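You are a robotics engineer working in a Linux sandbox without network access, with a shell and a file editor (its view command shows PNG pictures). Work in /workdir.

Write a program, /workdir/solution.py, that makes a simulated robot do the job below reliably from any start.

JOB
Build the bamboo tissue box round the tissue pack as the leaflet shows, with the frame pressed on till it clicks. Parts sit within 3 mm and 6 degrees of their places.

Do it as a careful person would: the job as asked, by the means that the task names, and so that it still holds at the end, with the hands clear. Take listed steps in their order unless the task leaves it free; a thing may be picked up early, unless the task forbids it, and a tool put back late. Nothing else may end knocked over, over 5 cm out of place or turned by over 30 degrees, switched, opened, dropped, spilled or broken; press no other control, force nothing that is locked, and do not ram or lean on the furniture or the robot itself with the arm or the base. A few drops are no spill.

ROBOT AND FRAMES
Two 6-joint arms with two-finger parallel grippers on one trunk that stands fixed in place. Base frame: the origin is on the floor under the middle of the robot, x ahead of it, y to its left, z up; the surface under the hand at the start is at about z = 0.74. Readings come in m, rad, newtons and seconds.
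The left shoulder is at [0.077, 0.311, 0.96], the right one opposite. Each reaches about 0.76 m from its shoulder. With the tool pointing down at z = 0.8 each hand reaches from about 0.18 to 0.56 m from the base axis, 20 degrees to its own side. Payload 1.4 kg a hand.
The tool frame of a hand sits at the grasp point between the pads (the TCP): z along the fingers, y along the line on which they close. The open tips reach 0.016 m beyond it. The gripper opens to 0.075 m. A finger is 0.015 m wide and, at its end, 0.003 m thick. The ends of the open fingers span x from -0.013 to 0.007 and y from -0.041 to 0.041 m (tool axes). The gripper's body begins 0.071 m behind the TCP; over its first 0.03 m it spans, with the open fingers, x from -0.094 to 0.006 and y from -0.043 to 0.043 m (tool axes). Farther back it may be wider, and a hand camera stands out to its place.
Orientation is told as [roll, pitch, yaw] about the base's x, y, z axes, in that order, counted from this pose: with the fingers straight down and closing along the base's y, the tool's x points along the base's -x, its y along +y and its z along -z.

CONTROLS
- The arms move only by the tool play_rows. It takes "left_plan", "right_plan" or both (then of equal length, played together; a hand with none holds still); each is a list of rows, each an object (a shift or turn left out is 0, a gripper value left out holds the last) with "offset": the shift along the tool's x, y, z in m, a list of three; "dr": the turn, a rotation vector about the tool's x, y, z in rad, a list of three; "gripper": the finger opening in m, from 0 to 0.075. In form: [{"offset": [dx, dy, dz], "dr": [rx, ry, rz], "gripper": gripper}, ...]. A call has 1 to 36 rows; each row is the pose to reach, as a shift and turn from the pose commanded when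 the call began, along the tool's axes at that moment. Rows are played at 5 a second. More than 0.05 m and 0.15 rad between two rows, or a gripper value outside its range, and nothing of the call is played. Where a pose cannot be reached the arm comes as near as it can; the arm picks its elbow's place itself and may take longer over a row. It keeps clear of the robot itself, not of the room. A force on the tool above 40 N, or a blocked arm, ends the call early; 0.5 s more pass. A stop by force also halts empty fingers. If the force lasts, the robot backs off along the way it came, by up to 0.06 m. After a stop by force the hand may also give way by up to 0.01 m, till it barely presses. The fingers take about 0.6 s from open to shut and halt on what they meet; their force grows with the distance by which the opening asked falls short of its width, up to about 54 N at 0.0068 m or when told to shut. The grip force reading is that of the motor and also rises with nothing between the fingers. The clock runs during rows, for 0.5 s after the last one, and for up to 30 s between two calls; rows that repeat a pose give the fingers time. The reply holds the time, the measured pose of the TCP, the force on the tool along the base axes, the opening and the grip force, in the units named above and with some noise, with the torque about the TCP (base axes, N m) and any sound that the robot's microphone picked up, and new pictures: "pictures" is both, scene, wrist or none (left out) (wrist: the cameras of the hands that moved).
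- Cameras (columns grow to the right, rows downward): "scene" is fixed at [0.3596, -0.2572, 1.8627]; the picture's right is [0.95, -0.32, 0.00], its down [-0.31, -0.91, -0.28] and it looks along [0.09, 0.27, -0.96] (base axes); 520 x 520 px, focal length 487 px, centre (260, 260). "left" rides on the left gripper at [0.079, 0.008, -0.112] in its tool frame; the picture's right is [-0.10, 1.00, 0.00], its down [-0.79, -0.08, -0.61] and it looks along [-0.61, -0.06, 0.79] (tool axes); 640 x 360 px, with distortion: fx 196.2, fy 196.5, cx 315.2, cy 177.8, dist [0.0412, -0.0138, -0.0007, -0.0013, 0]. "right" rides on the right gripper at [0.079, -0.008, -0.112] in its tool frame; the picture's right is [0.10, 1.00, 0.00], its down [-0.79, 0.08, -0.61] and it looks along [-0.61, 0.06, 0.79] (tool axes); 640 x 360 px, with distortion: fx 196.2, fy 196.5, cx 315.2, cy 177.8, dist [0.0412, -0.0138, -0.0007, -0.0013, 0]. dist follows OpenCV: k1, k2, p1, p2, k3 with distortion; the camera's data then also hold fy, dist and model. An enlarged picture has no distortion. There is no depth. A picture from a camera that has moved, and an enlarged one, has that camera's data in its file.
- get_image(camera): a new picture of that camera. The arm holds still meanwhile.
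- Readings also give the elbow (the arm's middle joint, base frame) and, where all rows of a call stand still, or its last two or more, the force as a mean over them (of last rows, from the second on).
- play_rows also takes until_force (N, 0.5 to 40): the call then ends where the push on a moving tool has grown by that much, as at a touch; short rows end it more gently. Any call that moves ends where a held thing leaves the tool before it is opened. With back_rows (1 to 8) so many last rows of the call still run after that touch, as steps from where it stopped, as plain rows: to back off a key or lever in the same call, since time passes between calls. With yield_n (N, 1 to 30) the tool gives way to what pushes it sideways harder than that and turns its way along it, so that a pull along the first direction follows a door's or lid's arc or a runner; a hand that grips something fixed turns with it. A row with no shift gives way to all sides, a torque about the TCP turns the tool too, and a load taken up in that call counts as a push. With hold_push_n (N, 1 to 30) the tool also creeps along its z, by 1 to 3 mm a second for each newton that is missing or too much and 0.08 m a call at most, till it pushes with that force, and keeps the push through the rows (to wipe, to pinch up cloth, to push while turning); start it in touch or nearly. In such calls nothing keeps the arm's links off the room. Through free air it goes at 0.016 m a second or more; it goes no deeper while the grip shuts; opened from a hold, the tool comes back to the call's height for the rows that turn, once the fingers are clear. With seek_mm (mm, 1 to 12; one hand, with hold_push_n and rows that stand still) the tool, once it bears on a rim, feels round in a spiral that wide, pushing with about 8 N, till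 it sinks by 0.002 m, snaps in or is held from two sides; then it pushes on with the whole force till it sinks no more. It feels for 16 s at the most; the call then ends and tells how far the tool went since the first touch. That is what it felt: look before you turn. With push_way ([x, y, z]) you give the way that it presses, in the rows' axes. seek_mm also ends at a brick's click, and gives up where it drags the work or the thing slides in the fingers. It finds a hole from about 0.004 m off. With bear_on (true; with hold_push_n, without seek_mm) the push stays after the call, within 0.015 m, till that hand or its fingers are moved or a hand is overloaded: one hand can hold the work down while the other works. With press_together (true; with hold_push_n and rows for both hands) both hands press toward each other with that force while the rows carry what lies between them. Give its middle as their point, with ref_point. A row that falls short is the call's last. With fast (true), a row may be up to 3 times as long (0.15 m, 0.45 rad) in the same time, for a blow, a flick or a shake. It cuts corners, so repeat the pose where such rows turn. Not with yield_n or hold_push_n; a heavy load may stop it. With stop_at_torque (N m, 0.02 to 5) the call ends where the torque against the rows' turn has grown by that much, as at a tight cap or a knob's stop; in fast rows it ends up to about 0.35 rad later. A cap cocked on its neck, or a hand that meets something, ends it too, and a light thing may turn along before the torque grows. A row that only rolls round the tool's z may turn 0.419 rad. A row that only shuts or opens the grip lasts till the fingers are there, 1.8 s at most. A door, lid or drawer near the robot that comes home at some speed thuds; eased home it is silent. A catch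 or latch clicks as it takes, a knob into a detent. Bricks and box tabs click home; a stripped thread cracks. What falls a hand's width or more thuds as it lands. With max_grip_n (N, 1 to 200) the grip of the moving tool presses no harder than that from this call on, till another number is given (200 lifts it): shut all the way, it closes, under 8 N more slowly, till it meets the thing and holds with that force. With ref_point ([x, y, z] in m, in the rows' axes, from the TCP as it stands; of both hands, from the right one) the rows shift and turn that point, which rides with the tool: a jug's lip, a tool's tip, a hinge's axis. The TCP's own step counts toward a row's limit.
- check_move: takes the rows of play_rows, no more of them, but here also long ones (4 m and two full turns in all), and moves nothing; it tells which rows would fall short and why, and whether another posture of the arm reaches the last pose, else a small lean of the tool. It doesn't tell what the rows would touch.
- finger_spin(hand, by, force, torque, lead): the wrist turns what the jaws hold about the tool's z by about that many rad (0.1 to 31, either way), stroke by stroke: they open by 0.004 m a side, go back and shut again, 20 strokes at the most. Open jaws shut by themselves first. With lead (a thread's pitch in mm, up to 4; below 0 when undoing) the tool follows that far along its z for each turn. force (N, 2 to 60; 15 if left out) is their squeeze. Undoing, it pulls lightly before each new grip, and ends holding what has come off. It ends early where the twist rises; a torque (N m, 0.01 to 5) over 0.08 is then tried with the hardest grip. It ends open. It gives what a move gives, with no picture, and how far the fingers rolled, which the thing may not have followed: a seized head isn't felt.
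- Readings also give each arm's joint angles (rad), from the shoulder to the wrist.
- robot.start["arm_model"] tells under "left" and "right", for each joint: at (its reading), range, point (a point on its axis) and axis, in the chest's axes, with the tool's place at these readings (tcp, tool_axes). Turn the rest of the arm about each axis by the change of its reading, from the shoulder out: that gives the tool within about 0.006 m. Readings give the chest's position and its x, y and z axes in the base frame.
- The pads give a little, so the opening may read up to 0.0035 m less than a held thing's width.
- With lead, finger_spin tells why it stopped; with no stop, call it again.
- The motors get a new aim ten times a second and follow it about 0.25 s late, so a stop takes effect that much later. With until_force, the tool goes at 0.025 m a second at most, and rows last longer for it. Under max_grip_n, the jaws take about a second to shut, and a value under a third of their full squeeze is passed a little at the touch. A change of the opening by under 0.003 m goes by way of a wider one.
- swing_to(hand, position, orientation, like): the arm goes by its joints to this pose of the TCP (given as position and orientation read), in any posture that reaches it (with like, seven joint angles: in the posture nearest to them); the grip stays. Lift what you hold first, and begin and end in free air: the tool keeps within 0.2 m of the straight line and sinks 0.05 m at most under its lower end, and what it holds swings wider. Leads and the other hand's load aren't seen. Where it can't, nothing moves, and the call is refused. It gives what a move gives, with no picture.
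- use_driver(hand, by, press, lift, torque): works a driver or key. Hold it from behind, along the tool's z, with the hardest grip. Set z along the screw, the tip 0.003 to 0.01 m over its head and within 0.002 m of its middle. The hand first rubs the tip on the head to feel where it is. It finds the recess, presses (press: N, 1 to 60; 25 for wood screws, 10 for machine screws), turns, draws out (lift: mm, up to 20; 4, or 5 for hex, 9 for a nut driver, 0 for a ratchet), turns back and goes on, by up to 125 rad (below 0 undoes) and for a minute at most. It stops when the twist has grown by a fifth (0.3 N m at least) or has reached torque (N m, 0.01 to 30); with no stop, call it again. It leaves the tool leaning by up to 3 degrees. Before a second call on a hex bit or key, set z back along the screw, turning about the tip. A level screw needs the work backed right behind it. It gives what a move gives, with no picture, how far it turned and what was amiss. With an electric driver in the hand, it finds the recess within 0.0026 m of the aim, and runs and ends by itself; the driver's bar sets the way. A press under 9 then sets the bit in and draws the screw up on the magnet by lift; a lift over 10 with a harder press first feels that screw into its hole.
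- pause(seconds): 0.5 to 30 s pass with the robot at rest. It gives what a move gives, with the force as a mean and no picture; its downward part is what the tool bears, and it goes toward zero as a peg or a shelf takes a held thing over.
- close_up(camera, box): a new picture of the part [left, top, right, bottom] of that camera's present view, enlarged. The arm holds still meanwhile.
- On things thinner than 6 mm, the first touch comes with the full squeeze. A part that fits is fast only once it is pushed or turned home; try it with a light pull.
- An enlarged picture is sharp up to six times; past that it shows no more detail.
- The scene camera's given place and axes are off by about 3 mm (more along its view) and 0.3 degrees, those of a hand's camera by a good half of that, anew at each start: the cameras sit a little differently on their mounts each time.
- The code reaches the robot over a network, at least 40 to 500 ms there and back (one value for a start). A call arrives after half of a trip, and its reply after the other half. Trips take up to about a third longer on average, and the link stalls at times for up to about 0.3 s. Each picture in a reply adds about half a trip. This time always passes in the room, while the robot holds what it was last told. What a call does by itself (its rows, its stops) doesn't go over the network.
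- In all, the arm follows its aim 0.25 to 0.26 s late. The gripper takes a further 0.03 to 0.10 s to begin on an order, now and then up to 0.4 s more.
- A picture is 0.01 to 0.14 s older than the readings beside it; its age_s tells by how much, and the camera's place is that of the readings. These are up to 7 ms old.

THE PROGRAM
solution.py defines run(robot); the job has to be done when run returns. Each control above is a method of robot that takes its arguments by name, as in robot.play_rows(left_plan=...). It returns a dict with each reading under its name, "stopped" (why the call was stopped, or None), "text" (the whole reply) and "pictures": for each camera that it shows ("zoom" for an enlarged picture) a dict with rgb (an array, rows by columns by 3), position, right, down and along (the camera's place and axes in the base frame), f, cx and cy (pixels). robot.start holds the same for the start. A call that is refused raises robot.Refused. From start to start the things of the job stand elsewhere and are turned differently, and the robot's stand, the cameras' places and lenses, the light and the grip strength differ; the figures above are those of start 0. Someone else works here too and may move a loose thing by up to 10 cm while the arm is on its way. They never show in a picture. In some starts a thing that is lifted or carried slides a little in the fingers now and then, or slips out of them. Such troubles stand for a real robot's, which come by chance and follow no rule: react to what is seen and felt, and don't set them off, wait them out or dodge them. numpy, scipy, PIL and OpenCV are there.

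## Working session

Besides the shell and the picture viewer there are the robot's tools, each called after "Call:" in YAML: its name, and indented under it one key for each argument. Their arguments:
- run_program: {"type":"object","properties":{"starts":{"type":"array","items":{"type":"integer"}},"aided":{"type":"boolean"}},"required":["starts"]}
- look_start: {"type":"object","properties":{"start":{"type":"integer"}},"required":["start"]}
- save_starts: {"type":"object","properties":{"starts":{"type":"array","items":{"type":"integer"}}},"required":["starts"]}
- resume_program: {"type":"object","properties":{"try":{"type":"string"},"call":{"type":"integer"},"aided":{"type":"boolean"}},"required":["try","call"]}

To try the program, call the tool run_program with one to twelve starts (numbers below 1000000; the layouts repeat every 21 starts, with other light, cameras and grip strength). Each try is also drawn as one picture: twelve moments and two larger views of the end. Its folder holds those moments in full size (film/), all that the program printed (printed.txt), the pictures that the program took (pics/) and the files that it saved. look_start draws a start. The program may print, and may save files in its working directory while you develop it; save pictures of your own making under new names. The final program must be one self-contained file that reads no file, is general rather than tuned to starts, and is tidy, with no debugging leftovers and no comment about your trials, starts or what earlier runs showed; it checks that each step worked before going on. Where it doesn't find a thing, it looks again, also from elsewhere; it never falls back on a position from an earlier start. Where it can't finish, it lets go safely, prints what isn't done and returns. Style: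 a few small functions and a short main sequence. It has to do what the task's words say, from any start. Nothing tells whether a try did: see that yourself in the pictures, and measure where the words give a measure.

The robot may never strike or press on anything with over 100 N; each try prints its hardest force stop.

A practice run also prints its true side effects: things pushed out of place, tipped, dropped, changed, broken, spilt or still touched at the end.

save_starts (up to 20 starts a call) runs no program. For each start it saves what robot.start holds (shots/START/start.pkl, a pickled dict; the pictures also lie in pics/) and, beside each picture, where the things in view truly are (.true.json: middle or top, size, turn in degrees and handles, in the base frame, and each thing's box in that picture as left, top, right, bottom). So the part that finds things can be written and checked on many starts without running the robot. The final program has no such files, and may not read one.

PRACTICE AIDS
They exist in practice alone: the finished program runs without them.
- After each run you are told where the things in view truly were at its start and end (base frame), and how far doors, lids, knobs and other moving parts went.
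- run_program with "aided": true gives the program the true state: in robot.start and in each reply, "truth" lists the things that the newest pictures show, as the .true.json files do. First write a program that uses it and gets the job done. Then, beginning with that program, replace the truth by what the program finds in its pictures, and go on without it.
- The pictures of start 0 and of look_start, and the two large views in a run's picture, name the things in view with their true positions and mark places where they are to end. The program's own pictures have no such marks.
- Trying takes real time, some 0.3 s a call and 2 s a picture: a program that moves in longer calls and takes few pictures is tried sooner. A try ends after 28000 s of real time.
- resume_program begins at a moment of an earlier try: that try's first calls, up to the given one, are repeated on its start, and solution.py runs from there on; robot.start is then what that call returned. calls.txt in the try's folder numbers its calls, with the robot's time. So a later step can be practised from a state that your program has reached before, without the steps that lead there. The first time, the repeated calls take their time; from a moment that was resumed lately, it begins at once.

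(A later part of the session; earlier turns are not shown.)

```bash
cd /workdir && cat src/h_build.py src/z_run.py
```

```text
# ---------------------------------------------------------------- the leaflet's steps

# For each kind of part, in the leaflet's order: its places on the board, each with the poses that fill it.
PLACES = {
    "pack": [[flat(0, 0, 0.016, k * math.pi) for k in (0, 1)]],
    "post": [[flat(x / 1000, y / 1000, 0.016, k * math.pi / 2)] for k, (x, y) in enumerate(CORNERS)],
    "plate": [[flat(0, 0, 0.066, k * math.pi) for k in (0, 1)]],
    "short": [[flat(x, 0, 0.016, k * math.pi / 2) for k in (1, 3)] for x in (-0.064, 0.064)],
    "long": [[flat(0, y, 0.016, k * math.pi) for k in (0, 1)] for y in (-0.049, 0.049)],
    "frame": [[flat(0, 0, 0.091, k * math.pi) for k in (0, 1)]],
    "lid": [[flat(0, 0, 0.097, k * math.pi) for k in (0, 1)]],
}
RAILS = ((0, 0.0495), (0, -0.0495), (0.0645, 0), (-0.0645, 0))
LOOKOUTS = ((0.28, -0.05), (0.42, 0.1), (0.54, 0.4))


class Builder:
    def __init__(self, robot):
        self.robot, self.bench, self.overhead = robot, Bench(), Overhead(robot)
        self.arms = [Arm(robot, self.bench, hand) for hand in SIDE]
        self.planner = Planner(self.bench, self.arms)
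        self.homes = {}

    @property
    def board(self):
        return self.bench.all("board")[0]

    @property
    def loads(self):
        return [arm.load for arm in self.arms if arm.load]

    def use(self, arm):
        for other in self.arms:
            if other is not arm and not other.parked:
                other.park()
        return arm

    def cameras(self):
        """The cameras in the order in which they are tried, each once the arms are placed for it."""
        for place in ("back", "aside"):
            for arm in self.arms:
                arm.park(place)
            yield self.overhead
        for arm, (x, tilt) in itertools.product([arm for arm in self.arms if not arm.load], LOOKOUTS):
            self.calibrate(arm)
            self.use(arm).travel(above(arm, tool_at((x, 0.22 * SIDE[arm.hand], TABLE), tilt=tilt), 0.24))
            yield arm

    def find_fallen(self, body):
        """Looks for a fallen part where it is thought to be, in the seats that it may have dropped into, then anywhere."""
        others, quarters = self.bench.without(body), range(4 if body.kind == "post" else 1)
        seats = [turned(at, k) for at in self.open_places(body.kind) for k in quarters]
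        guesses = ([body.pose], seats, self.planner.spots(body) if body.kind in HOLDERS else [])
        return any(find_at(self.overhead, body, poses, others) for poses in guesses if poses) or find_anywhere(self.overhead, body, others)

    def take_stock(self):
        fallen = [body for body in self.bench.bodies if body.fallen]
        missing = [kind for kind in LOOSE if not any(body.base or body in self.loads + fallen for body in self.bench.all(kind))]
        for camera in self.cameras():
            missing = self.bench.survey(camera, missing)
            if camera is self.overhead:
                fallen = [body for body in fallen if not self.find_fallen(body)]
                missing += [body.kind for body in fallen if body.kind in LOOSE]
                fallen = [body for body in fallen if body.kind not in LOOSE]
            print("SURVEY missing", missing, [body.kind for body in fallen])  # DEBUG
            if not missing and not (fallen and camera is self.overhead):
                return
        unknown = [kind for kind in missing if not self.bench.all(kind)]
        if unknown:
            raise Trouble("not found: " + ", ".join(unknown))

    def calibrate(self, arm):
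        if len(arm.shots) < 3:
            self.use(arm).calibrate()

    def find_kit(self):
        if not self.bench.bodies:
            self.take_stock()
        for arm in self.arms:
            self.calibrate(arm)

    def put_aside(self, move):
        body = self.use(move.arm).load
        if body.kind in HOLDERS and upright(move.place):
            seat(move.arm, move.place, self.bench.all(HOLDERS[body.kind])[0])
        else:
            set_down(move.arm, move.place)

    def take(self, body, move):
        if self.use(move.arm).load is not body:
            pick(body, move)

    def draw_near(self, body):
        """Drags a part that is out of reach, or tows its holder."""
        if body.kind in HOLDERS and not body.base:
            raise Trouble(f"the fallen {body.kind} cannot be grasped")
        move = self.planner.tow(body.base, self.planner.nearer(body)) if body.base else self.planner.pull(body)
        if move is None:
            raise Trouble(f"the {body.kind} is out of reach")
        self.use(move.arm)
        if body.base:
            print("TOW", move.arm.hand, mm(gap_between(move.place, body.base.pose)))  # DEBUG
            self.homes.setdefault(body.base, body.base.pose)
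            tow(body.base, move)
        else:
            print("PULL", move.arm.hand, move.stroke * 1000, round(math.acos(min(1, -move.tool[2, 2])), 2))  # DEBUG
            drag(body, move)

    def rake(self, arm, body):
        """Draws a part nearer with the post that an arm holds, if that arm can."""
        pull = self.planner.pull(body, arm)
        print("RAKE", body.kind, pull and (pull.stroke * 1000, round(math.acos(min(1, -pull.tool[2, 2])), 2)))  # DEBUG
        if pull:
            drag(body, pull)

    def stand_up(self, body):
        move = self.planner.stand_up(body) if body.kind == "post" else None
        if move is None:
            raise Trouble(f"the {body.kind} has fallen over and cannot be set up")
        print("STANDUP", move.arm.hand, round(float(move.cost), 2), upright(move.place), round(float((body.pose @ move.grasp.tool)[2, 2]), 2))  # DEBUG
        self.take(body, move)
        self.put_aside(move)

    def fetch(self, body, places):
        """Gets a part into a hand, held so that it can go to one of the places."""
        for _ in range(12):
            if body not in self.loads and not upright(body.pose):
                self.stand_up(body)
                continue
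            takes = self.planner.holds(body)
            move = self.planner.carry(body, places(), takes)
            if move and body in self.loads:
                return move
            staged = None if move and move.cost < EASY else self.planner.stage(body, places(), 0.5 * move.cost if move else 2 * EASY, takes)
            print("PLAN", body.kind, *[m and (m.arm.hand, round(float(m.cost), 2), m.grasp.tool[:3, 3] * 1000, round(math.acos(min(1, -m.grasp.tool[2, 2])), 2)) for m in (move, staged)])  # DEBUG
            if staged or move:
                self.take(body, staged or move)
                if staged:
                    self.put_aside(staged)
            elif takes and takes[0].cost < EASY:
                break
            else:
                self.draw_near(body)
        raise Trouble(f"no grasp brings the {body.kind} to its place")

    def clear_site(self):
        self.planner.choose_site()
        for body in self.bench.all("pack", "plate", "frame", "lid"):
            if body in self.loads or body.fallen and body.pose[2, 3] > TABLE + 0.005 or self.planner.on_site(body):
                places = [self.planner.site @ at for at in PLACES[body.kind][0]]
                move = self.planner.stage(body, places, EASY, self.planner.holds(body))
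                if move is None:
                    raise Trouble(f"no spot is free for the {body.kind}")
                print("CLEAR", body.kind, move.place[:2, 3])  # DEBUG
                self.take(body, move)
                self.put_aside(move)

    def lay_board(self):
        if self.board not in self.loads:
            self.clear_site()
        self.put_aside(self.fetch(self.board, lambda: [turned(self.planner.site, k) for k in (0, 2)]))

    def open_places(self, kind):
        filled = [inv(self.board.pose) @ body.pose for body in self.bench.all(kind) if body.base is self.board]
        return [self.board.pose @ at for place in PLACES.get(kind, ()) for at in place
                if all(norm(at[:3, 3] - other[:3, 3]) > 0.02 for other in filled)]

    def ease(self, body):
        move = self.planner.carry(body, self.open_places(body.kind), self.planner.holds(body))
        return -math.inf if body in self.loads or not body.base else move.cost if move else math.inf

    def fell_home(self, body):
        """Whether a fallen part has dropped into one of its places, as seen from near."""
        at = min(self.open_places(body.kind), key=lambda at: norm(gap_between(body.pose, at) / SETTLED))
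        takes, place = self.planner.holds(body), inv(self.board.pose) @ at
        if takes and norm(gap_between(body.pose, at) / SETTLED) < 8:
            hover(self.use(takes[0].arm), body, takes[0].grasp.tool, takes[0].grasp.gap)
            print("HOME?", body.kind, mm(gap_between(body.pose, self.board.pose @ place)))  # DEBUG
            if in_place(body, self.board.pose @ place):
                body.pose, body.base, body.fallen = self.board.pose @ place, self.board, False
        return body.base is self.board

    def fit(self, kind):
        """Fits one more part of a kind, the easiest one."""
        print("=====", kind)  # DEBUG
        body = min((body for body in self.bench.all(kind) if body.base is not self.board), key=self.ease)
        if body.fallen and self.fell_home(body):
            return
        move = self.fetch(body, lambda: self.open_places(kind))
        for part in self.bench.all("plate", "frame", "lid") if kind == "post" else ():
            if self.planner.remote(part):
                self.rake(self.use(move.arm), part)
        move.arm.heard = ""
        seat(self.use(move.arm), move.place, self.board)

    def click_frame(self):
        """Presses on the frame's rails in turn unless it has been heard to click."""
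        frame = self.bench.all("frame")[0]
        place = min(PLACES["frame"][0], key=lambda at: norm(gap_between(self.board.pose @ at, frame.pose)))
        for x, y in RAILS + ((None, None),):
            if any(sound in arm.heard for arm in self.arms for sound in ("snap", "click")):
                break
            if x is None:
                print("The frame has been pressed all round, but no click was heard.")
                break
            holds = [on_tips(np.array([x, y, 0.012]), tool_at((0, 0, 0), k * math.pi / 2)) for k in range(4)]
            arm, hold = max(itertools.product(self.arms, holds), key=lambda pair: pair[0].room(frame.pose @ pair[1]))
            print("PRESS", x, y)  # DEBUG
            press(self.use(arm), frame, hold)
        frame.pose = self.board.pose @ place

    def put_back_holders(self):
        for holder, home in self.homes.items():
            shift = home[:3, 3] - holder.pose[:3, 3]
            if norm(shift) > 0.02:
                move = self.planner.tow(holder, (shift * share for share in (1, 0.9, 0.8, 0.7, 0.6)))
                if move is None:
                    raise Trouble(f"the {holder.kind} cannot be pushed back")
                print("TOW back", move.arm.hand, mm(gap_between(move.place, holder.pose)))  # DEBUG
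                self.use(move.arm)
                tow(holder, move)

    def attempt(self, step):
        """Does a step; after trouble it takes stock and tries again."""
        troubles = []
        while len(troubles) < 7 and not any(troubles.count(trouble) > 3 for trouble in troubles):
            try:
                if troubles:
                    self.take_stock()
                return step()
            except (Trouble, self.robot.Refused) as trouble:
                print("TROUBLE", trouble)  # DEBUG
                troubles.append(str(trouble))
        raise Trouble(troubles[-1])

    def withdraw(self):
        """Puts down what is still in a hand and takes both hands clear."""
        for body in self.loads:
            takes = self.planner.holds(body)
            move = next(filter(None, (self.planner.carry(body, [spot], takes) for spot in self.planner.spots(body))), None)
            if move:
                self.put_aside(move)
            else:
                let_go(takes[0].arm)
        self.use(None)


def run(robot):
    builder = Builder(robot)
    steps = [("find the kit", builder.find_kit), ("lay the floor board", builder.lay_board)]
    steps += [(f"fit the {kind}" if len(places) == 1 else f"fit {kind} {k + 1} of {len(places)}", functools.partial(builder.fit, kind))
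              for kind, places in PLACES.items() for k in range(len(places))]
    steps.insert(-1, ("press the frame home", builder.click_frame))
    try:
        while steps:
            builder.attempt(steps[0][1])
            del steps[0]
    except Trouble as trouble:
        print(f"Stopped, as {trouble}. Not done: {', '.join(name for name, _ in steps)}.")
    for step in (builder.withdraw, builder.put_back_holders, builder.withdraw):
        try:
            builder.attempt(step)
        except Trouble as trouble:
            print(f"Not tidied up, as {trouble}.")
```

```bash
cd /workdir && cat src/e_arm.py
```

```text
# ---------------------------------------------------------------- an arm that learns where its hand truly is

CRUISE = TABLE + 0.128
PLATFORM = np.array([0.17, 0.48, 0.865])
WIDE_OPEN = 0.075
ERROR_SPREAD = np.r_[[0.025] * 3, [0.05] * 3, [0.012] * 3, 0.006, 0.015, 0.002, [0.002] * 3, [0.008] * 3]
MODEL_NOISE = np.diag([0.0013] * 3 + [0.006] * 3) ** 2
OUTERMOST = np.vstack([HOUSING, blades(WIDE_OPEN)])
OUTERMOST = OUTERMOST[ConvexHull(OUTERMOST).vertices]
STICKING = np.array([0.0007] * 3 + [0.002] * 3)
IN_HAND = np.array([0.0006, 0.0003, 0.0004, 0.006, 0.012, 0.006])
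SLID, PUSHED = np.array([0.004, 0.0003, 0.004, 0.006, 0.06, 0.006]), np.array([0.012, 0.012, 0, 0, 0, 0.15])
PARKS = {"back": (0.01, 0.58, 0.97), "aside": (0.19, 0.67, 0.95), "laden": (0.29, 0.47, 0.93)}


def read_pose(reply, hand):
    return pose(reply[hand + "_position"], Rotation.from_euler("xyz", reply[hand + "_orientation"]).as_matrix() @ DOWN)


def tool_at(position, yaw=0.0, tilt=0.0, lean=0.0):
    """A tool pose from fingers-down: tilted about the closing line, leant across it, then turned."""
    return pose(position, rot(Z * yaw) @ rot(X * lean) @ rot(-Y * tilt) @ DOWN)


class Arm:
    """Poses given to an arm are true ones; it converts them with a model of its errors fitted to its pictures."""

    def __init__(self, robot, bench, hand):
        self.robot, self.bench, self.hand = robot, bench, hand
        self.reading = self.command = read_pose(robot.start, hand)
        self.lens = robot.start["pictures"][hand]
        self.mount = inv(self.reading) @ camera_pose(self.lens)
        self.gap, self.force, self.heard = WIDE_OPEN, np.zeros(3), ""
        self.load, self.grasp, self.grip, self.first_grip = None, None, None, None
        self.lag, self.adrift, self.parked, self.view = np.zeros(6), True, None, None
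        self.shots, self.residue, self.covariance = [], np.zeros(6), np.diag(ERROR_SPREAD ** 2)
        self.set_errors(np.zeros(len(ERROR_SPREAD)))

    # the model: offsets of the joints, a shift that the joints share, a lean of the shoulder, an offset of the tool

    def set_errors(self, errors):
        shoulder = pose(SHOULDER[self.hand])
        self.errors = errors
        self.root = shoulder @ pose(matrix=rot(errors[9:12])) @ inv(shoulder)
        self.end = nudged(np.eye(4), errors[12:])

    def model(self, q):
        """The tool's pose at these readings, and how it changes with the errors."""
        shares = joint_shares(self.hand, q)
        tool, points, axes = chain(self.hand, q + self.errors[:6] + shares @ self.errors[6:9])
        tool = self.root @ tool @ self.end
        joints = twists(tool, apply(self.root, points), axes @ self.root[:3, :3].T)
        own_axes = np.kron(np.eye(2), tool[:3, :3].T)
        return tool, np.vstack([joints, shares.T @ joints, twists(tool, SHOULDER[self.hand], np.eye(3)), own_axes]).T

    def learn(self, reading, tool, noise):
        q = inverse(self.hand, reading)[0]
        self.shots.append((q, tool, inv(MODEL_NOISE + noise)))
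        for _ in range(2):
            information, pull = np.diag(ERROR_SPREAD ** -2.0), -self.errors / ERROR_SPREAD ** 2
            for angles, seen, weight in self.shots:
                expected, rates = self.model(angles)
                information = information + rates.T @ weight @ rates
                pull = pull + rates.T @ weight @ gap_between(seen, expected)
            self.covariance = inv(information)
            self.set_errors(self.errors + self.covariance @ pull)
        self.residue = gap_between(tool, self.model(q)[0])

    def true(self, reading):
        return nudged(self.model(inverse(self.hand, reading)[0])[0], self.residue)

    @property
    def tool(self):
        return self.true(self.reading)

    def joints(self, tool, rounds=0):
        """The readings for a tool pose, refined in rounds, and the room left: in rad at the joints' ends, in dm of reach."""
        bare, shift = inv(self.root) @ nudged(tool, -self.residue) @ inv(self.end), self.errors[6:9]
        out = tool[:3, 3] - SHOULDER[self.hand]
        gain = shift[:2] @ out[:2] / norm(out[:2])
        q, spare = inverse(self.hand, shifted(bare, -shift), abs(gain))
        q = q - self.errors[:6]
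        for _ in range(rounds):
            q = inverse(self.hand, bare, abs(gain) - gain)[0] - self.errors[:6] - joint_shares(self.hand, q) @ shift
        return q, min((q - Q_LOW).min(), (Q_HIGH - q).min(), 10 * (spare - 0.001))

    def room(self, tool):
        """The room left at a pose; none if the hand would meet the platform or the arm's own foot."""
        q, room = self.joints(tool)
        if room < -0.02 or tool[0, 3] > 0.38:
            return room
        points = apply(forward(self.hand, q), OUTERMOST)
        foot = norm(points[:, :2] - SHOULDER[self.hand][:2], axis=1) < 0.09
        return -1.0 if foot.any() or (np.abs(points) < PLATFORM).all(axis=1).any() else room

    # free space

    def fits(self, tool, gap, relief):
        """Whether the hand and the forearm keep clear of the things at this pose."""
        if not (relief.clears(apply(tool, blades(gap))) and relief.clears(apply(tool, HOUSING), wide=True)):
            return False
        elbow, wrist, hand = chain(self.hand, inverse(self.hand, tool)[0])[1][2:5]
        spine = np.vstack([np.linspace(wrist, hand, 4), np.linspace(wrist, (wrist + elbow) / 2, 6)])
        return relief.clears((spine[:, None] + LINK).reshape(-1, 3), wide=True)

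    def within_reach(self, tool, room=0.03):
        """This pose, drawn toward the shoulder or away from it as far as needed."""
        inward = (SHOULDER[self.hand] - tool[:3, 3]) * (1, 1, 0)
        inward *= math.copysign(1 / norm(inward), norm(inward) - 0.38)
        return next((t for t in (shifted(tool, inward * d) for d in np.arange(0, 0.2, 0.005)) if self.room(t) > room), None)

    def way_up(self, tool, cargo):
        """Poses that raise the hand, and these points riding with it, above everything on the table."""
        rise = CRUISE - apply(tool, np.vstack([OUTERMOST, cargo]))[:, 2].min()
        poses = [tool]
        for _ in range(math.ceil(rise / 0.015)):
            poses.append(self.within_reach(shifted(poses[-1], Z * 0.015), 0.0))
            if poses[-1] is None:
                return None
        return poses

    def cargo(self):
        return apply(self.grip, np.vstack(self.load.shape.corners)) if self.load else np.zeros((0, 3))

    # moving

    def note(self, reply):
        self.reading, self.gap = read_pose(reply, self.hand), reply[self.hand + "_finger_gap"]
        self.force = np.array(reply.get(self.hand + "_mean force", reply[self.hand + "_force"]))
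        self.heard += " ".join(line for line in reply["text"].splitlines() if line.startswith("heard"))
        if self.load:
            self.load.pose = self.tool @ self.grip
        return reply

    def closed_on(self, grasp):
        return max(0.001, grasp.width - 0.006) < self.gap < grasp.width + 0.004

    def check_hold(self):
        if self.load and not self.closed_on(self.grasp):
            body, self.load = self.load, None
            self.bench.drop(body)
            self.set_gap(self.grasp.gap)
            raise Trouble(f"the {body.kind} slipped out")

    def play(self, readings, gap=None, **options):
        """Plays poses as they are read; tells why it stopped, if it did."""
        self.parked = None
        for first in range(0, len(readings), 36):
            way = [self.command] + readings[first:first + 36]
            steps = [inv(self.command) @ reading for reading in way[1:]]
            rows = [{"offset": step[:3, 3].tolist(), "dr": rotvec(step).tolist()} for step in steps]
            if gap is not None:
                rows[0]["gripper"] = float(gap)
            reply = self.note(self.robot.play_rows(**{self.hand + "_plan": rows}, **options))
            self.command = way[-1]
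            if "is now the measured one" in reply["text"]:
                self.command, self.adrift = self.reading, True
            elif reply["stopped"] or "out of reach" in reply["text"]:
                passed = [t for pair in zip(way, way[1:]) for t in between(*pair, 0.0005, 0.005)]
                self.command, self.adrift = min(passed, key=lambda t: norm(gap_between(t, self.reading) / STICKING)), True
            self.check_hold()
            if reply["stopped"]:
                return reply["stopped"]
        return None

    def follow(self, poses, pace=0.04, rest=0, gap=None, **options):
        readings = [self.command]
        for tool in poses:
            q, room = self.joints(tool, 4)
            if room < -0.1:
                raise Trouble("the way is out of reach")
            readings += between(readings[-1], forward(self.hand, np.clip(q, Q_LOW, Q_HIGH)), pace, 0.14)
        return self.play(readings[1:] + readings[-1:] * rest, gap, **options)

    def line(self, goal, pace=0.02, **options):
        return self.follow(between(self.true(self.command), goal, pace), **options)

    def note_lag(self):
        """Notes, in free air, how far the hand hangs off its command, leaving out what is mere sticking."""
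        lag = gap_between(self.true(self.command), self.tool)
        self.lag = lag - np.clip(lag, -STICKING, STICKING)

    def steer(self, goal, pace=0.004, **options):
        return self.line(nudged(goal, self.lag), pace, **options)

    def feel(self, goal, force):
        """Steers on till something holds the hand; a stop from which it gets on again was mere friction."""
        for _ in range(4):
            start = self.reading
            if not self.steer(goal, until_force=force):
                return True
            if norm(self.reading[:3, 3] - start[:3, 3]) < 0.002:
                break
        return False

    def set_gap(self, gap, **options):
        self.play([self.command], gap, **options)

    def settle(self, reading):
        """Commands a pose outright, in free air, so that the command is known again."""
        angles = Rotation.from_matrix(reading[:3, :3] @ DOWN).as_euler("xyz")
        self.note(self.robot.swing_to(hand=self.hand, position=reading[:3, 3].tolist(), orientation=angles.tolist()))
        self.command, self.adrift = reading, False

    def travel(self, goal, gap=None):
        """Goes up, across above everything, and down to the goal."""
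        cargo = self.cargo()
        up, down = self.way_up(self.true(self.command), cargo), self.way_up(goal, cargo)
        if not (up and down):
            raise Trouble("no way up")
        start, end = self.joints(up[-1], 4)[0], self.joints(down[-1], 4)[0]
        count = math.ceil((np.abs(end - start).max() + np.abs(end - start).sum()) / 0.24)
        across = [nudged(self.model(q)[0], self.residue) for q in np.linspace(start, end, count + 1)[1:-1]]
        across = [(self.way_up(tool, cargo) or [tool])[-1] for tool in across]
        rise, onward = up[2::2] + up[-1:], across + down[-1:] + down[-3:0:-2] + [goal, goal]
        if gap is None or len(up) == 1:
            stopped = self.follow(rise + onward, gap=gap)
        else:
            stopped = self.follow(rise) or self.follow(onward, gap=gap)
        if stopped:
            raise Trouble(stopped)
        if self.adrift:
            self.settle(self.command)
        self.note_lag()

    def park(self, place="back"):
        position = np.array(PARKS["laden" if self.load else place]) * (1, SIDE[self.hand], 1)
        out = position - SHOULDER[self.hand]
        if self.parked != place:
            self.travel(tool_at(position, math.atan2(out[1], out[0])))
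            self.parked = place

    # looking

    def overview(self):
        return self.picture(apply(self.tool @ self.mount, [Z]), 640)

    def picture(self, points, least=160):
        """An enlarged view of these points, taken at rest."""
        self.note(self.robot.pause(seconds=0.5))
        self.check_hold()
        local = apply(inv(self.tool @ self.mount), points)
        pixels = self.lens["f"] * local[:, :2] / np.maximum(local[:, 2:], 0.02) + (self.lens["cx"], self.lens["cy"])
        box = box_round(np.vstack([pixels - 20, pixels + 20]), np.array([640, 360]), least, 16 / 9)
        picture = self.robot.close_up(camera=self.hand, box=box)["pictures"]["zoom"]
        self.given = inv(self.reading) @ camera_pose(picture)  # DEBUG
        return View(picture, self.tool @ self.mount)

    def find_fingers(self):
        """Finds where the camera sits on the hand, from the fingertips in its picture."""
        view = self.picture(apply(self.tool, [(0, -0.045, 0.01), (0, 0.045, 0.01)]), 150)
        hand = gripper(self.tool, WIDE_OPEN)
        fit = Fit(view, hand, [Freedom(hand, self.tool, (0.0025, 0.0025, 0.0025, 0, 0, 0))])
        print("fingers", self.hand, round(fit.support(*hand), 2), fit.amount * 2.5, mm(gap_between(self.given, self.mount)))  # DEBUG
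        if fit.support(*hand) < 0.6:
            return False
        offset = inv(self.tool) @ fit.motions()[0] @ self.tool
        self.mount = inv(offset) @ self.mount
        self.shots = [(q, seen @ offset, weight) for q, seen, weight in self.shots]
        return True

    def fit(self, view, things, focus, doubt, loose):
        """Fits the things and the part in hand; the first freedom stands for the error in the hand's own pose."""
        tool, held = self.tool, [self.load] if self.load else []
        freedoms = [Freedom(things, pose(tool[:3, 3]), doubt)]
        freedoms += [Freedom(self.bench.group(body), body.pose, loose.get(body, slack(body))) for body in things]
        freedoms += [Freedom(held, tool, loose.get(body, IN_HAND)) for body in held]
        return Fit(view, things + held + gripper(tool, self.gap), freedoms, [body for body in focus if body.kind in PANELS])

    def look(self, *focus, loose=(), least=320):
        """Fits the things in view to a picture of the focus; tells whether each of the focus was found."""
        view = self.picture(np.vstack([body.points() for body in focus]), least)
        tool, rates, loose = self.tool, self.model(inverse(self.hand, self.reading)[0])[1], dict(loose)
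        in_view = [body.base or body for body in self.bench.bodies if body in focus or view.inside(view.project(body.points()), -30).any()]
        things = [body for body in self.bench.without(self.load) if (body.base or body) in in_view]
        things.sort(key=lambda body: body.base is not None)
        doubt = np.linalg.cholesky(rates @ self.covariance @ rates.T + MODEL_NOISE)
        if self.load:
            self.load.pose = tool @ self.first_grip
        fit = self.fit(view, things, focus, doubt, loose)
        for body in [body for body in focus if not body.base and not body.fallen and body not in loose]:
            group = self.bench.group(body)
            for spread, enough in ((SLID, 1.0), (3 * SLID, 0.55)) if body is self.load else ((PUSHED, 0.8),):
                if fit.support(*group) > enough:
                    break
                wider = {**loose, body: spread}
                other = self.fit(view, things, focus, doubt, wider)
                print("   wide", body.kind, round(fit.support(*group), 2), round(other.support(*group), 2), round(other.score - fit.score, 1), mm(gap_between(inv(tool) @ other.pose_of(body), inv(tool) @ body.pose)))  # DEBUG
                risen = body is self.load and other.pose_of(body)[2, 3] > fit.pose_of(body)[2, 3]
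                if other.support(*group) > fit.support(*group) + (0.3 if risen else 0.1) and other.score > fit.score + 3:
                    print("SHIFTED", body.kind)  # DEBUG
                    fit, loose = other, wider
        record(self, fit, focus)  # DEBUG
        needed = [0.3 if body is self.load else 0.62 if loose.get(body) is PUSHED else 0.45 for body in focus]
        if any(fit.support(*self.bench.group(body)) < share for body, share in zip(focus, needed)):
            return False
        back = inv(fit.motions()[0])
        found = [body for body in things if body in focus or not body.base and fit.support(*self.bench.group(body)) > 0.45]
        for body, at in [(body, back @ fit.pose_of(body)) for body in found]:
            self.bench.shift(body, at)
            if body.fallen and body in focus:
                self.bench.rest(body, body.points().mean(axis=0) - view.camera[:3, 3])
        if things:
            self.learn(self.reading, back @ tool, doubt @ inv(fit.information)[:6, :6] @ doubt.T)
        if self.load:
            self.grip = inv(tool) @ fit.pose_of(self.load)
            self.first_grip = self.grip if self.load in loose else self.first_grip
            self.load.pose = self.tool @ self.grip
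        self.view, view.camera = view, self.tool @ self.mount
        return True

    def calibrate(self):
        """Looks at the nearest things in several postures."""
        shoulder, fingers = SHOULDER[self.hand], False
        things = self.bench.all("stand", "rack", "board", "frame") or self.bench.bodies
        things = sorted(things, key=lambda body: norm(body.pose[:3, 3] - shoulder))[:2]
        postures = ((0, 0, 0), (1.4, 0, 0), (1.2, 0.2, -0.4), (0, 0.4, 0), (-1.4, 0, 0), (0.3, 0, 0), (-0.6, 0.2, 0))
        for (roll, tilt, lean), thing in zip(postures, itertools.cycle(things)):
            way = thing.pose[:3, 3] - shoulder
            tool = tool_at((0, 0, 0), math.atan2(way[1], way[0]) + roll * SIDE[self.hand], tilt, lean * SIDE[self.hand])
            camera = tool @ self.mount
            aim = camera[:3, 3] + camera[:3, 2] * (camera[2, 3] + 0.17) / -camera[2, 2]
            tool = shifted(tool, thing.pose[:3, 3] - aim)
            tool = self.within_reach(shifted(tool, X * max(0.0, 0.22 - tool[0, 3])), 0.15)
            if tool is None:
                continue
            self.travel(tool, gap=WIDE_OPEN)
            fingers = fingers or self.find_fingers()
            self.look(thing, least=480)
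            if fingers and len(self.shots) >= 5:
                return
        if len(self.shots) < 3:
            raise Trouble(f"the {self.hand} hand's camera does not find the kit")
```

```bash
cd /workdir && cat src/f_plan.py && cat src/b_shapes.py
```

```text
# ---------------------------------------------------------------- planning grasps and moves

Grasp = namedtuple("Grasp", "tool width gap cost")
Move = namedtuple("Move", "arm grasp place cost")
Pull = namedtuple("Pull", "arm tool stroke")

# For each hold: quarter turns, offset across the part, width there, opening, height of the tips, slides along it, cost.
HOLDS = {
    "board": [((0,), 0, 72, 75, 16, (0, 10, 20), 0)],
    "pack": [((0,), 0, 58, 71, 22, (0, 17, 34), 0)],
    "post": [((0, 1), 0, 20, 34, 48, (0,), 0)],
    "plate": [((0,), 0, 56, 66, 1.5, (0, 15, 30), 0), ((0, 2), 21, 14, 30, 1.5, (0,), 0.2)],
    "short": [((0,), 0, 4, 16, 61, (0, 12, 24), 0)],
    "long": [((0,), 0, 4, 16, 61, (0, 18, 36), 0)],
    "frame": [((0, 2), 49.5, 21, 36, 1.5, (0, 16, 32), 0), ((1, 3), 64.5, 21, 36, 1.5, (0, 18), 0.2)],
    "lid": [((0, 2), 30, 32, 48, 7.5, (0,), 0), ((1, 3), 45, 32, 50, 7.5, (0,), 0.5)],
    "rack": [((0, 2), 72.9, 14.2, 16.5, 13.5, (0, 24, 48), 0)],
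    "stand": [((0,), 0, 50, 66, 6, (0, 55, 100), 0)],
}
TILTS = (0, 0.2, 0.4, 0.55, 0.7, 0.8, 0.95, -0.2, -0.4)
HOOKS = ((0, 0), (0.3, 0), (0.55, 0), (0.75, 0), (0.6, 1.57), (0.6, -1.57), (0.8, 1.57), (0.8, -1.57), (0.92, 1.57),
         (0.92, -1.57), (1.02, 1.4), (1.02, -1.4), (1.1, 1.3), (1.1, -1.3))
HOLDERS = {"post": "stand", "short": "rack", "long": "rack"}
WORK_AREA = np.array([(0.19, -0.58), (0.9, 0.58)])
HANDIEST = np.array([0.3, 0.0])
EASY = 0.7


def on_tips(point, tool, tips=blades(0.0)):
    """The tool, turned as it is, with the lowest edge of its shut fingers, or of other tips, at this point."""
    tips = tips @ tool[:3, :3].T
    lowest = tips[tips[:, 2] < tips[:, 2].min() + 0.0005]
    return pose(point - np.r_[lowest[:, :2].mean(axis=0), lowest[:, 2].min()], tool[:3, :3])


@functools.cache
def grasps(kind):
    """The ways to hold a part, in its own frame."""
    out = []
    for quarters, offset, width, gap, height, slides, cost in HOLDS[kind]:
        for quarter, slide, flip, tilt in itertools.product(quarters, {s * d for d in slides for s in (-1, 1)}, (0, 1), TILTS):
            tool = tool_at((0, 0, 0), flip * math.pi, tilt)
            tool = shifted(pose((0, 0, on_tips(np.zeros(3), tool)[2, 3]), tool[:3, :3]), np.array([slide, offset, height]) / 1000)
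            tool = shifted(tool, -tool[:3, 2] * (1, 1, 0) * (0.002 if kind == "post" else 0.009))
            out.append(Grasp(flat(0, 0, 0, quarter * math.pi / 2) @ tool, width / 1000, gap / 1000, cost + tilt ** 2 + abs(slide) / 80))
    return out


@functools.cache
def lying_grasps():
    """The ways to hold a post that lies on its side; those that slant toward its peg can stand it up."""
    lying, turns = pose(Z * 0.01, rot(Y * math.pi / 2)), itertools.product((0, math.pi), (0.8, 0.7, 0.55, 0.3, 0, -0.4, -0.5))
    tools = [on_tips(np.array([0.042, 0, 0.003]), tool_at((0, 0, 0), yaw, tilt)) for yaw, tilt in turns]
    return [Grasp(inv(turned(lying, quarter)) @ tool, 0.02, 0.036, 0.5) for quarter in range(4) for tool in tools]


def free_spot(kind, at, relief):
    points = apply(at, hull_points(kind))
    points[:, 2] = TABLE + 0.006
    return relief.clears(points, wide=True) and ((points[:, :2] > WORK_AREA[0]) & (points[:, :2] < WORK_AREA[1])).all()


def accessible(arm, kind, at, grasp, relief):
    """Whether the arm can bring the part down to this pose from above, or take it up from there."""
    tool, cargo = at @ grasp.tool, apply(inv(grasp.tool), hull_points(kind))
    if not arm.fits(tool, grasp.gap, relief):
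        return False
    way = arm.way_up(tool, cargo)
    if way is None:
        return False
    for lower, upper in zip(way, way[1:]):
        drawn_in = np.abs(upper - tool)[:2, 3].max() > 1e-6
        if drawn_in and not all(relief.clears(apply(t, cargo), wide=True) and arm.fits(t, grasp.gap, relief) for t in (lower, upper)):
            return False
    return True


def catches(body, way):
    """Points behind those top edges of a part by which it can be drawn this way, each with its distance from the edge."""
    edges = body.shape.edges
    edges = edges[(np.abs(edges[:, [5, 8]]).max(axis=1) < 0.01) & (edges[:, 11] > 0.5) & (edges[:, 2] > 0.005)][::2]
    points, normals = apply(body.pose, edges[:, :3]), edges[:, 6:9] @ body.pose[:3, :3].T
    askew = np.abs(np.cross(points - body.pose[:3, 3], way)[:, 2]) / 0.03 + 8 * (1 + normals @ way)
    return [(points[k] + normals[k] * back - Z * depth, back) for k in np.argsort(askew)[:(askew < 1.3).sum()]
            for back, depth in ((0.008, 0.006), (0.014, 0.006), (0.019, 0.005))]


def distance(point, *hands):
    """How far a point lies from the shoulder of this hand, or else from the nearer one."""
    return min(norm(point[:2] - SHOULDER[hand][:2]) for hand in hands or SHOULDER)


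def tightness(room):
    return 2.5 * max(0.0, 0.25 - room) if room > 0.035 else math.inf


class Planner:
    """Chooses arms, grasps and places from what the bench holds."""

    def __init__(self, bench, arms):
        self.bench, self.arms, self.site = bench, arms, flat(*HANDIEST, TABLE, math.pi / 4)

    def choose_site(self):
        """Finds the handiest place for the box that the stand and the rack leave free."""
        relief = Relief(self.bench.all(*HOLDERS.values()))
        relief.wide = grown(relief.wide, 0.02)
        shifts = sorted(itertools.product(np.arange(0, 0.13, 0.01), np.arange(-0.14, 0.15, 0.01)), key=norm)
        sites = (flat(*(HANDIEST + shift), TABLE, math.pi / 4) for shift in shifts)
        self.site = next((at for at in sites if free_spot("board", at, relief)), self.site)

    def on_site(self, body):
        relief = Relief([body])
        relief.wide = grown(relief.wide, 0.012)
        return not free_spot("board", self.site, relief)

    def relief(self, body):
        return Relief(self.bench.without(*self.bench.group(body), *(arm.load for arm in self.arms)))

    def ranked(self, kind, at):
        """Each arm's grasps that are within its reach at this pose, the easiest first."""
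        options = lying_grasps() if kind == "post" and not upright(at) else grasps(kind)
        moves = [Move(arm, grasp, at, grasp.cost + tightness(arm.room(at @ grasp.tool))) for arm in self.arms for grasp in options]
        return sorted((move for move in moves if move.cost < math.inf), key=lambda move: move.cost)

    def takes(self, kind, at, relief):
        return (move for move in self.ranked(kind, at) if accessible(move.arm, kind, at, move.grasp, relief))

    def holds(self, body):
        """The grasp in which a part is held, or else those in which it can be taken."""
        held = [Move(arm, arm.grasp, None, 0.0) for arm in self.arms if arm.load is body]
        return held or list(self.takes(body.kind, body.pose, self.relief(body)))

    def carry(self, body, places, takes):
        """The easiest way to bring a part to one of these places in one grasp, or None."""
        relief = self.relief(body)
        moves = [take._replace(place=at, cost=take.cost + tightness(take.arm.room(at @ take.grasp.tool))) for take in takes for at in places]
        moves = sorted((move for move in moves if move.cost < math.inf), key=lambda move: move.cost)
        return next((move for move in moves if accessible(move.arm, body.kind, move.place, move.grasp, relief)), None)

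    def spots(self, body):
        """Free places in a part's holder, or on the table if it has none."""
        if body.kind not in HOLDERS:
            return self.table_spots(body)
        holder, others = self.bench.all(HOLDERS[body.kind])[0], self.bench.without(body)
        homes = [part.pose for part in as_packed(holder.kind, holder.pose)[1:]]
        homes = [at for at in homes if all(norm(at[:3, 3] - other.pose[:3, 3]) > 0.015 for other in others)]
        return [turned(at, quarter) for at in homes for quarter in range(0, 4, 1 if body.kind == "post" else 2)]

    def table_spots(self, body):
        """Free places on the table for a part, or for a post on its side, those that are handy for an arm first."""
        relief = Relief(self.bench.without(body))
        attitude = inv(levelled(body.pose)) @ landed("post", body.pose, Z, []) if body.kind == "post" else np.eye(4)
        relief.wide = grown(relief.wide, 0.016)
        grid = itertools.product(np.arange(0.26, 0.56, 0.04), np.arange(-0.48, 0.5, 0.04), np.arange(12) * math.pi / 6)
        spots = [flat(x, y, TABLE, yaw) @ attitude for x, y, yaw in grid if norm(self.site[:2, 3] - (x, y)) > 0.21]
        spots = [at for at in spots if free_spot(body.kind, at, relief)]
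        return sorted(spots, key=lambda at: abs(distance(at[:3, 3]) - 0.38) + 0.3 * norm(at[:3, 3] - body.pose[:3, 3]))

    def stage(self, body, places, limit, takes):
        """A move to a free spot from which the part can go on to one of these places at less than the given cost."""
        relief = self.relief(body)
        finals = [move for at in places for move in self.ranked(body.kind, at)
                  if move.cost < limit and accessible(move.arm, body.kind, at, move.grasp, relief)]
        for spot in self.spots(body)[:400] if takes and finals else ():
            onward = (m for m in finals if m.cost + tightness(m.arm.room(spot @ m.grasp.tool)) < limit)
            move = self.carry(body, [spot], takes[:12])
            if move and any(accessible(m.arm, body.kind, spot, m.grasp, relief) for m in onward):
                return move
        return None

    def stand_up(self, post):
        """A move that brings a lying post into its stand, else one that lays it where it can be stood up; or None."""
        takes, holes, relief = self.holds(post), self.spots(post), self.relief(post)
        turns = filter(None, (self.carry(post, [spot], takes) for spot in self.table_spots(post)[:400]))
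        turns = (move for move in turns if self.carry(post, holes, [t for t in self.takes("post", move.place, relief) if t.cost < EASY]))
        return self.carry(post, holes, takes) or next(turns, None)

    def slides(self, body):
        """Shifts over the table, toward the robot or sideways, that meet nothing."""
        relief = self.relief(body)
        for way in (rot(Z * k * math.pi / 12) @ X for k in range(5, 20)):
            shifts = (way * length for length in np.arange(0.015, 0.25, 0.015))
            yield from itertools.takewhile(lambda shift: free_spot(body.kind, shifted(body.pose, shift), relief), shifts)

    def nearer(self, body):
        """Shifts of a part, or of its holder, that bring it within reach, short ones to easy grasps first."""
        group = self.bench.group(body.base or body)
        options = [(shift, self.ranked(body.kind, shifted(body.pose, shift))[:8]) for shift in self.slides(group[0])]
        for shift, moves in sorted((pair for pair in options if pair[1]), key=lambda pair: pair[1][0].cost + 5 * norm(pair[0])):
            relief = Relief(self.bench.without(*group) + [Body(b.kind, shifted(b.pose, shift)) for b in group if b is not body])
            if any(accessible(move.arm, body.kind, move.place, move.grasp, relief) for move in moves):
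                yield shift

    def hook(self, body, stroke, laden):
        """A way to catch an edge of a part and draw it along, with shut fingers or what a laden arm holds; or None."""
        own, others, points = Relief([body]), self.relief(body), catches(body, stroke / norm(stroke))
        tips = apply(laden.grip, laden.load.shape.edges[:, :3]) if laden else blades(0.0)
        arms = [arm for arm in ([laden] if laden else self.arms) if distance(body.pose[:3, 3], arm.hand) < distance(body.pose[:3, 3]) + 0.08]
        for (pitch, roll), arm, (point, back) in itertools.product(HOOKS, arms, points):
            out = body.pose[:3, 3] - SHOULDER[arm.hand]
            tool = on_tips(point, tool_at((0, 0, 0), math.atan2(out[1], out[0]), pitch) @ flat(0, 0, 0, roll), tips)
            whole = stroke * (1 + back / norm(stroke))
            path = [shifted(tool, whole * share) for share in np.linspace(0, 1, 6)]
            if (all(arm.room(t) > 0.03 for t in path) and own.clears(apply(tool, tips)) and arm.way_up(tool, tips)
                    and all(arm.fits(t, 0.0, others) and others.clears(apply(t, tips)) for t in path)):
                return Pull(arm, tool, whole)
        return None

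    def pull(self, body, laden=None):
        """The first stroke toward where a part can be grasped, else any stroke that brings it nearer, or None."""
        middle = body.pose[:3, 3]
        short = [shift for shift in self.slides(body) if norm(shift) < 0.07 and distance(middle + shift) < distance(middle) - 0.005]
        short.sort(key=lambda shift: distance(middle + shift))
        shifts = itertools.chain(itertools.islice(self.nearer(body), 20), short)
        return next(filter(None, (self.hook(body, shift * min(1.0, 0.08 / norm(shift)), laden) for shift in shifts)), None)

    def remote(self, body):
        """Whether a part lies so far off that bare fingers would hardly catch it."""
        if distance(body.pose[:3, 3]) < 0.68 or self.holds(body):
            return False
        pull = self.pull(body)
        return pull is None or -pull.tool[2, 2] < math.cos(0.85)

    def tow(self, holder, shifts):
        """A move that slides a stand or a rack by the first of these shifts that an arm can manage, or None."""
        takes, relief = list(self.takes(holder.kind, holder.pose, Relief(self.bench.without(holder)))), self.relief(holder)
        for shift in shifts if takes else ():
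            way = between(holder.pose, shifted(holder.pose, shift), 0.02)
            move = self.carry(holder, way[-1:], takes)
            if move and all(move.arm.fits(at @ move.grasp.tool, move.grasp.gap, relief) for at in way):
                return move
        return None


# ---------------------------------------------------------------- shapes of the kit (drawn in mm)

TABLE = 0.74
GREEN, WOOD, WHITE, GREY, BEYOND = range(5)


def rectangle(length, width, x=0.0, y=0.0):
    return np.array([(1, -1), (1, 1), (-1, 1), (-1, -1)]) * (length / 2, width / 2) + (x, y)


def chamfered(length, width, cut):
    return np.array([corner - np.sign(corner) * step for k, corner in enumerate(rectangle(length, width))
                     for step in ((cut, 0), (0, cut))[::(-1) ** k]])


def oval(length, width, x=0.0, y=0.0, sides=24):
    angles = np.arange(sides) * 2 * math.pi / sides
    return np.c_[np.cos(angles) * length / 2 + x, np.sin(angles) * width / 2 + y]


class Shape:
    """Points along the edges of a part, for finding it, and convex solids, for what it hides or hits."""

    def __init__(self, colour=WOOD):
        self.colour, self.solids, self.corners = colour, [], []
        self.edges = np.zeros((0, 14))

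    def edge(self, start, end, face, other, smooth=False):
        start, end = np.array(start) / 1000, np.array(end) / 1000
        length = norm(end - start)
        count = max(1, round(length / (0.002 if length < 0.03 else 0.004)))
        points = start + np.outer((np.arange(count) + 0.5) / count, end - start)
        rest = np.r_[(end - start) / length, face, other, length / count, smooth]
        self.edges = np.vstack([self.edges, np.c_[points, np.tile(rest, (count, 1))]])
        return self

    def prism(self, outline, low, high, hole=False, top=True, foot=True, upright=True):
        after = np.roll(outline, -1, axis=0)
        along = after - outline
        normals = np.c_[along[:, 1], -along[:, 0], np.zeros(len(along))] / norm(along, axis=1)[:, None]
        normals = -normals if hole else normals
        for a, b, normal, before in zip(outline, after, normals, np.roll(normals, 1, axis=0)):
            if top:
                self.edge((*a, high), (*b, high), normal, Z)
            if foot:
                self.edge((*a, low), (*b, low), normal, normal if hole else -Z)
            if upright and not hole:
                self.edge((*a, low), (*a, high), normal, before, smooth=normal @ before > 0.8)
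        return self

    def hull(self, points):
        points = np.array(points) / 1000
        self.solids.append(np.unique(ConvexHull(points).equations.round(6), axis=0))
        self.corners.append(points)
        return self

    def solid(self, outline, low, high):
        return self.hull([(*p, z) for p in outline for z in (low, high)])

    def block(self, outline, low, high, **edges):
        return self.prism(outline, low, high, **edges).solid(outline, low, high)

    def ring(self, outer, inner, low, high):
        """Solids round an opening, both outlines having the same number of corners."""
        for k in range(len(outer)):
            self.solid([outer[k - 1], outer[k], inner[k], inner[k - 1]], low, high)
        return self


CORNERS = np.array([(-64, -49), (64, -49), (64, 49), (-64, 49)])
STAND_PLACES, RACK_PLACES = (-82.5, -27.5, 27.5, 82.5), (-63, -21, 21, 63)


def make_board():
    shape = Shape().block(rectangle(150, 120), 0, 16)
    for x, y in CORNERS:
        shape.prism(rectangle(10.7, 10.7, x, y), 6, 16, hole=True, foot=False)
    for y in (-33, 33):
        shape.block(rectangle(70, 6, 0, y), 16, 22, foot=False)
    return shape


def make_post():
    """Origin under the shoulder; the grooves face +x and +y."""
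    outline = np.array([(-10, -10), (10, -10), (10, -2.7), (5, -2.7), (5, 2.7), (10, 2.7), (10, 10), (2.7, 10),
                        (2.7, 5), (-2.7, 5), (-2.7, 10), (-10, 10)])
    shape = Shape().prism(outline, 0, 75, foot=False, upright=False).block(rectangle(20, 20), 0, 75, top=False)
    for side in (-2.7, 2.7):
        shape.edge((10, side, 0), (10, side, 75), X, X).edge((side, 10, 0), (side, 10, 75), Y, Y)
    shape.block(rectangle(10, 10), -10, 0, top=False)
    return shape.prism(oval(8, 8, sides=12), 75, 81, foot=False, top=False).solid(oval(8, 8, sides=6), 75, 83)


def make_stand():
    shape = Shape().block(rectangle(220, 50), 0, 18)
    for x in STAND_PLACES:
        shape.prism(rectangle(10.6, 10.6, x), 8, 18, hole=True, foot=False)
    return shape


def make_rack():
    shape = Shape().block(rectangle(132, 160), 0, 20)
    for y in RACK_PLACES:
        shape.prism(rectangle(122, 5.6, 0, y), 6, 20, hole=True, foot=False)
    return shape


def make_slotted(length, width, low, high, slot):
    shape = Shape().prism(rectangle(length, width), low, high).prism(oval(*slot), 0, high, hole=True)
    outer = np.array([(1, 0), (1, 1), (0, 1), (-1, 1), (-1, 0), (-1, -1), (0, -1), (1, -1)]) * (length / 2, width / 2)
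    return shape.ring(outer, oval(*slot, sides=8) * 1.05, low, high)


def make_pack():
    """It is rounded and green along its foot, so only its white silhouette and the oval on top are looked for."""
    shape, waist, top = Shape(WHITE), chamfered(103, 57.4, 2), chamfered(99, 53.4, 2)
    along = np.roll(waist, -1, axis=0) - waist
    normals = np.c_[along[:, 1], -along[:, 0], np.zeros(8)] / norm(along, axis=1)[:, None]
    for k in range(8):
        (a, b), (c, d), normal = waist[[k - 1, k]], top[[k - 1, k]], normals[k - 1]
        shape.edge((*c, 50), (*d, 50), Z, normal + Z, True).edge((*a, 48), (*b, 48), normal, normal + Z, True)
        shape.edge((*b, 2), (*b, 48), normal, normals[k], True)
        if abs(normal[0]) > 0.9:
            shape.edge((*a, 2), (*b, 2), normal, -Z, True)
    shape.prism(oval(62.4, 20.9), 50, 50, hole=True, foot=False)
    return shape.hull([(*p, z) for outline, z in ((top, 0), (waist, 2), (waist, 48), (top, 50)) for p in outline])


def make_panel(length):
    """Drawn flat and stood up. Seen edge-on, only the short edges at its corners place it, so they count fivefold."""
    outline = chamfered(length, 74, 1.5) + (0, 37)
    shape = Shape().prism(outline, -2, 2, upright=False)
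    for x, y in np.repeat(outline, 5, axis=0):
        slant, on_end = np.sign([x, y - 37, 0]), abs(x) == length / 2
        shape.edge((x, y, -1.5), (x, y, 1.5), slant, slant * (X if on_end else Y), smooth=not on_end)
    shape.edges = shape.edges[:, [0, 2, 1, 3, 5, 4, 6, 8, 7, 9, 11, 10, 12, 13]]
    return shape.hull([(x, y, z) for x, z in outline for y in (-2, 2)])


def make_frame():
    outer, inner = rectangle(150, 120), rectangle(108, 78)
    shape = Shape().prism(outer, 0, 12).prism(inner, 0, 12, hole=True).ring(outer, inner, 0, 12)
    for x, y in CORNERS:
        shape.prism(oval(9.7, 9.7, x, y, 12), 0, 12, hole=True, foot=False)
    return shape


SHAPES = {
    "board": make_board(), "post": make_post(), "stand": make_stand(), "rack": make_rack(), "frame": make_frame(),
    "short": make_panel(87), "long": make_panel(117), "pack": make_pack(),
    "plate": make_slotted(100, 56, 0, 10, (64, 28)), "lid": make_slotted(122, 92, 6, 14, (64, 28)),
}


TIP = 0.0156
FINGER = ((14.2, -5, 2.8), (-4, -20.6, 6), (-12, -31, 9), (-36, -62, 21), (-47, -96, 25), (-75, -96, 25))


def make_finger(side):
    """From the finger's sections: how far along the tool, where its back edge lies, and how thick it is."""
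    shape = Shape(GREY)
    for pair in zip(FINGER, FINGER[1:]):
        shape.hull([(x, side * y, z) for z, back, thick in pair for x in (6.5, back) for y in (4 * (z < -30), thick)])
    (tip, back, thick), (root, wide, thicker) = FINGER[:2]
    rim = np.array([(wide, 0, root), (back, 0, tip), (6.5, 0, tip), (6.5, thick, tip), (6.5, thicker, root)]) * (1, side, 1)
    for start, end in zip(rim, rim[1:]):
        shape.edge(start, end, X, -Z)
    return shape


FINGERS = {side: make_finger(side) for side in (-1, 1)}
PALM = Shape(GREY).solid(rectangle(104, 88, -44), -88, -56).solid(oval(60, 60, -44, sides=8), -200, -88)


class Body:
    """A part at a pose; its base is the part that it stands in or on. One that has fallen may lie askew."""

    def __init__(self, kind, at, base=None, shape=None, fallen=False):
        self.kind, self.pose, self.base, self.shape, self.fallen = kind, at, base, shape or SHAPES[kind], fallen

    def solids(self):
        return [apply(self.pose, corners) for corners in self.shape.corners]

    def points(self):
        return np.vstack(self.solids())


def gripper(tool, gap):
    fingers = [Body("finger", tool @ pose(Y * side * gap / 2), shape=FINGERS[side]) for side in (-1, 1)]
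    return fingers + [Body("palm", tool, shape=PALM)]


def lattice(low, high, spacing):
    """Points on the faces of a box."""
    axes = [np.linspace(a, b, math.ceil((b - a) / spacing) + 1) for a, b in zip(low, high)]
    points = np.array(list(itertools.product(*axes)))
    return points[((points == low) | (points == high)).any(axis=1)] / 1000


@functools.cache
def hull_points(kind):
    """Points all over the box round a part."""
    corners = np.vstack(SHAPES[kind].corners) * 1000
    return lattice(np.minimum(corners.min(axis=0), 0), corners.max(axis=0), 9)


def make_blade():
    heights, backs, thicknesses = np.array(FINGER[::-1]).T
    levels = (TIP * 1000, 8, 2, -4, -10, -16, -23, -30, -36, -42, -47, -58)
    return np.vstack([lattice((np.interp(z, heights, backs), 0, z), (6.5, np.interp(z, heights, thicknesses), z), 8) for z in levels])


BLADE = make_blade()
HOUSING = np.vstack([lattice((-95, -43, -110), (7, 43, -68), 15), lattice((-74, -30, -190), (-14, 30, -125), 15),
                     lattice((-5, -10, -128), (74, 10, -116), 15), lattice((74, -20, -132), (98, 20, -108), 15)])
LINK = 0.04 * np.array([(0, 0, -1)] + [(0.8 * math.cos(a), 0.8 * math.sin(a), -0.6) for a in np.arange(8) * math.pi / 4])


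def blades(gap):
    """Points on the two fingers, in the tool's frame."""
    return np.vstack([(BLADE + Y * gap / 2) * (1, side, 1) for side in (-1, 1)])
```

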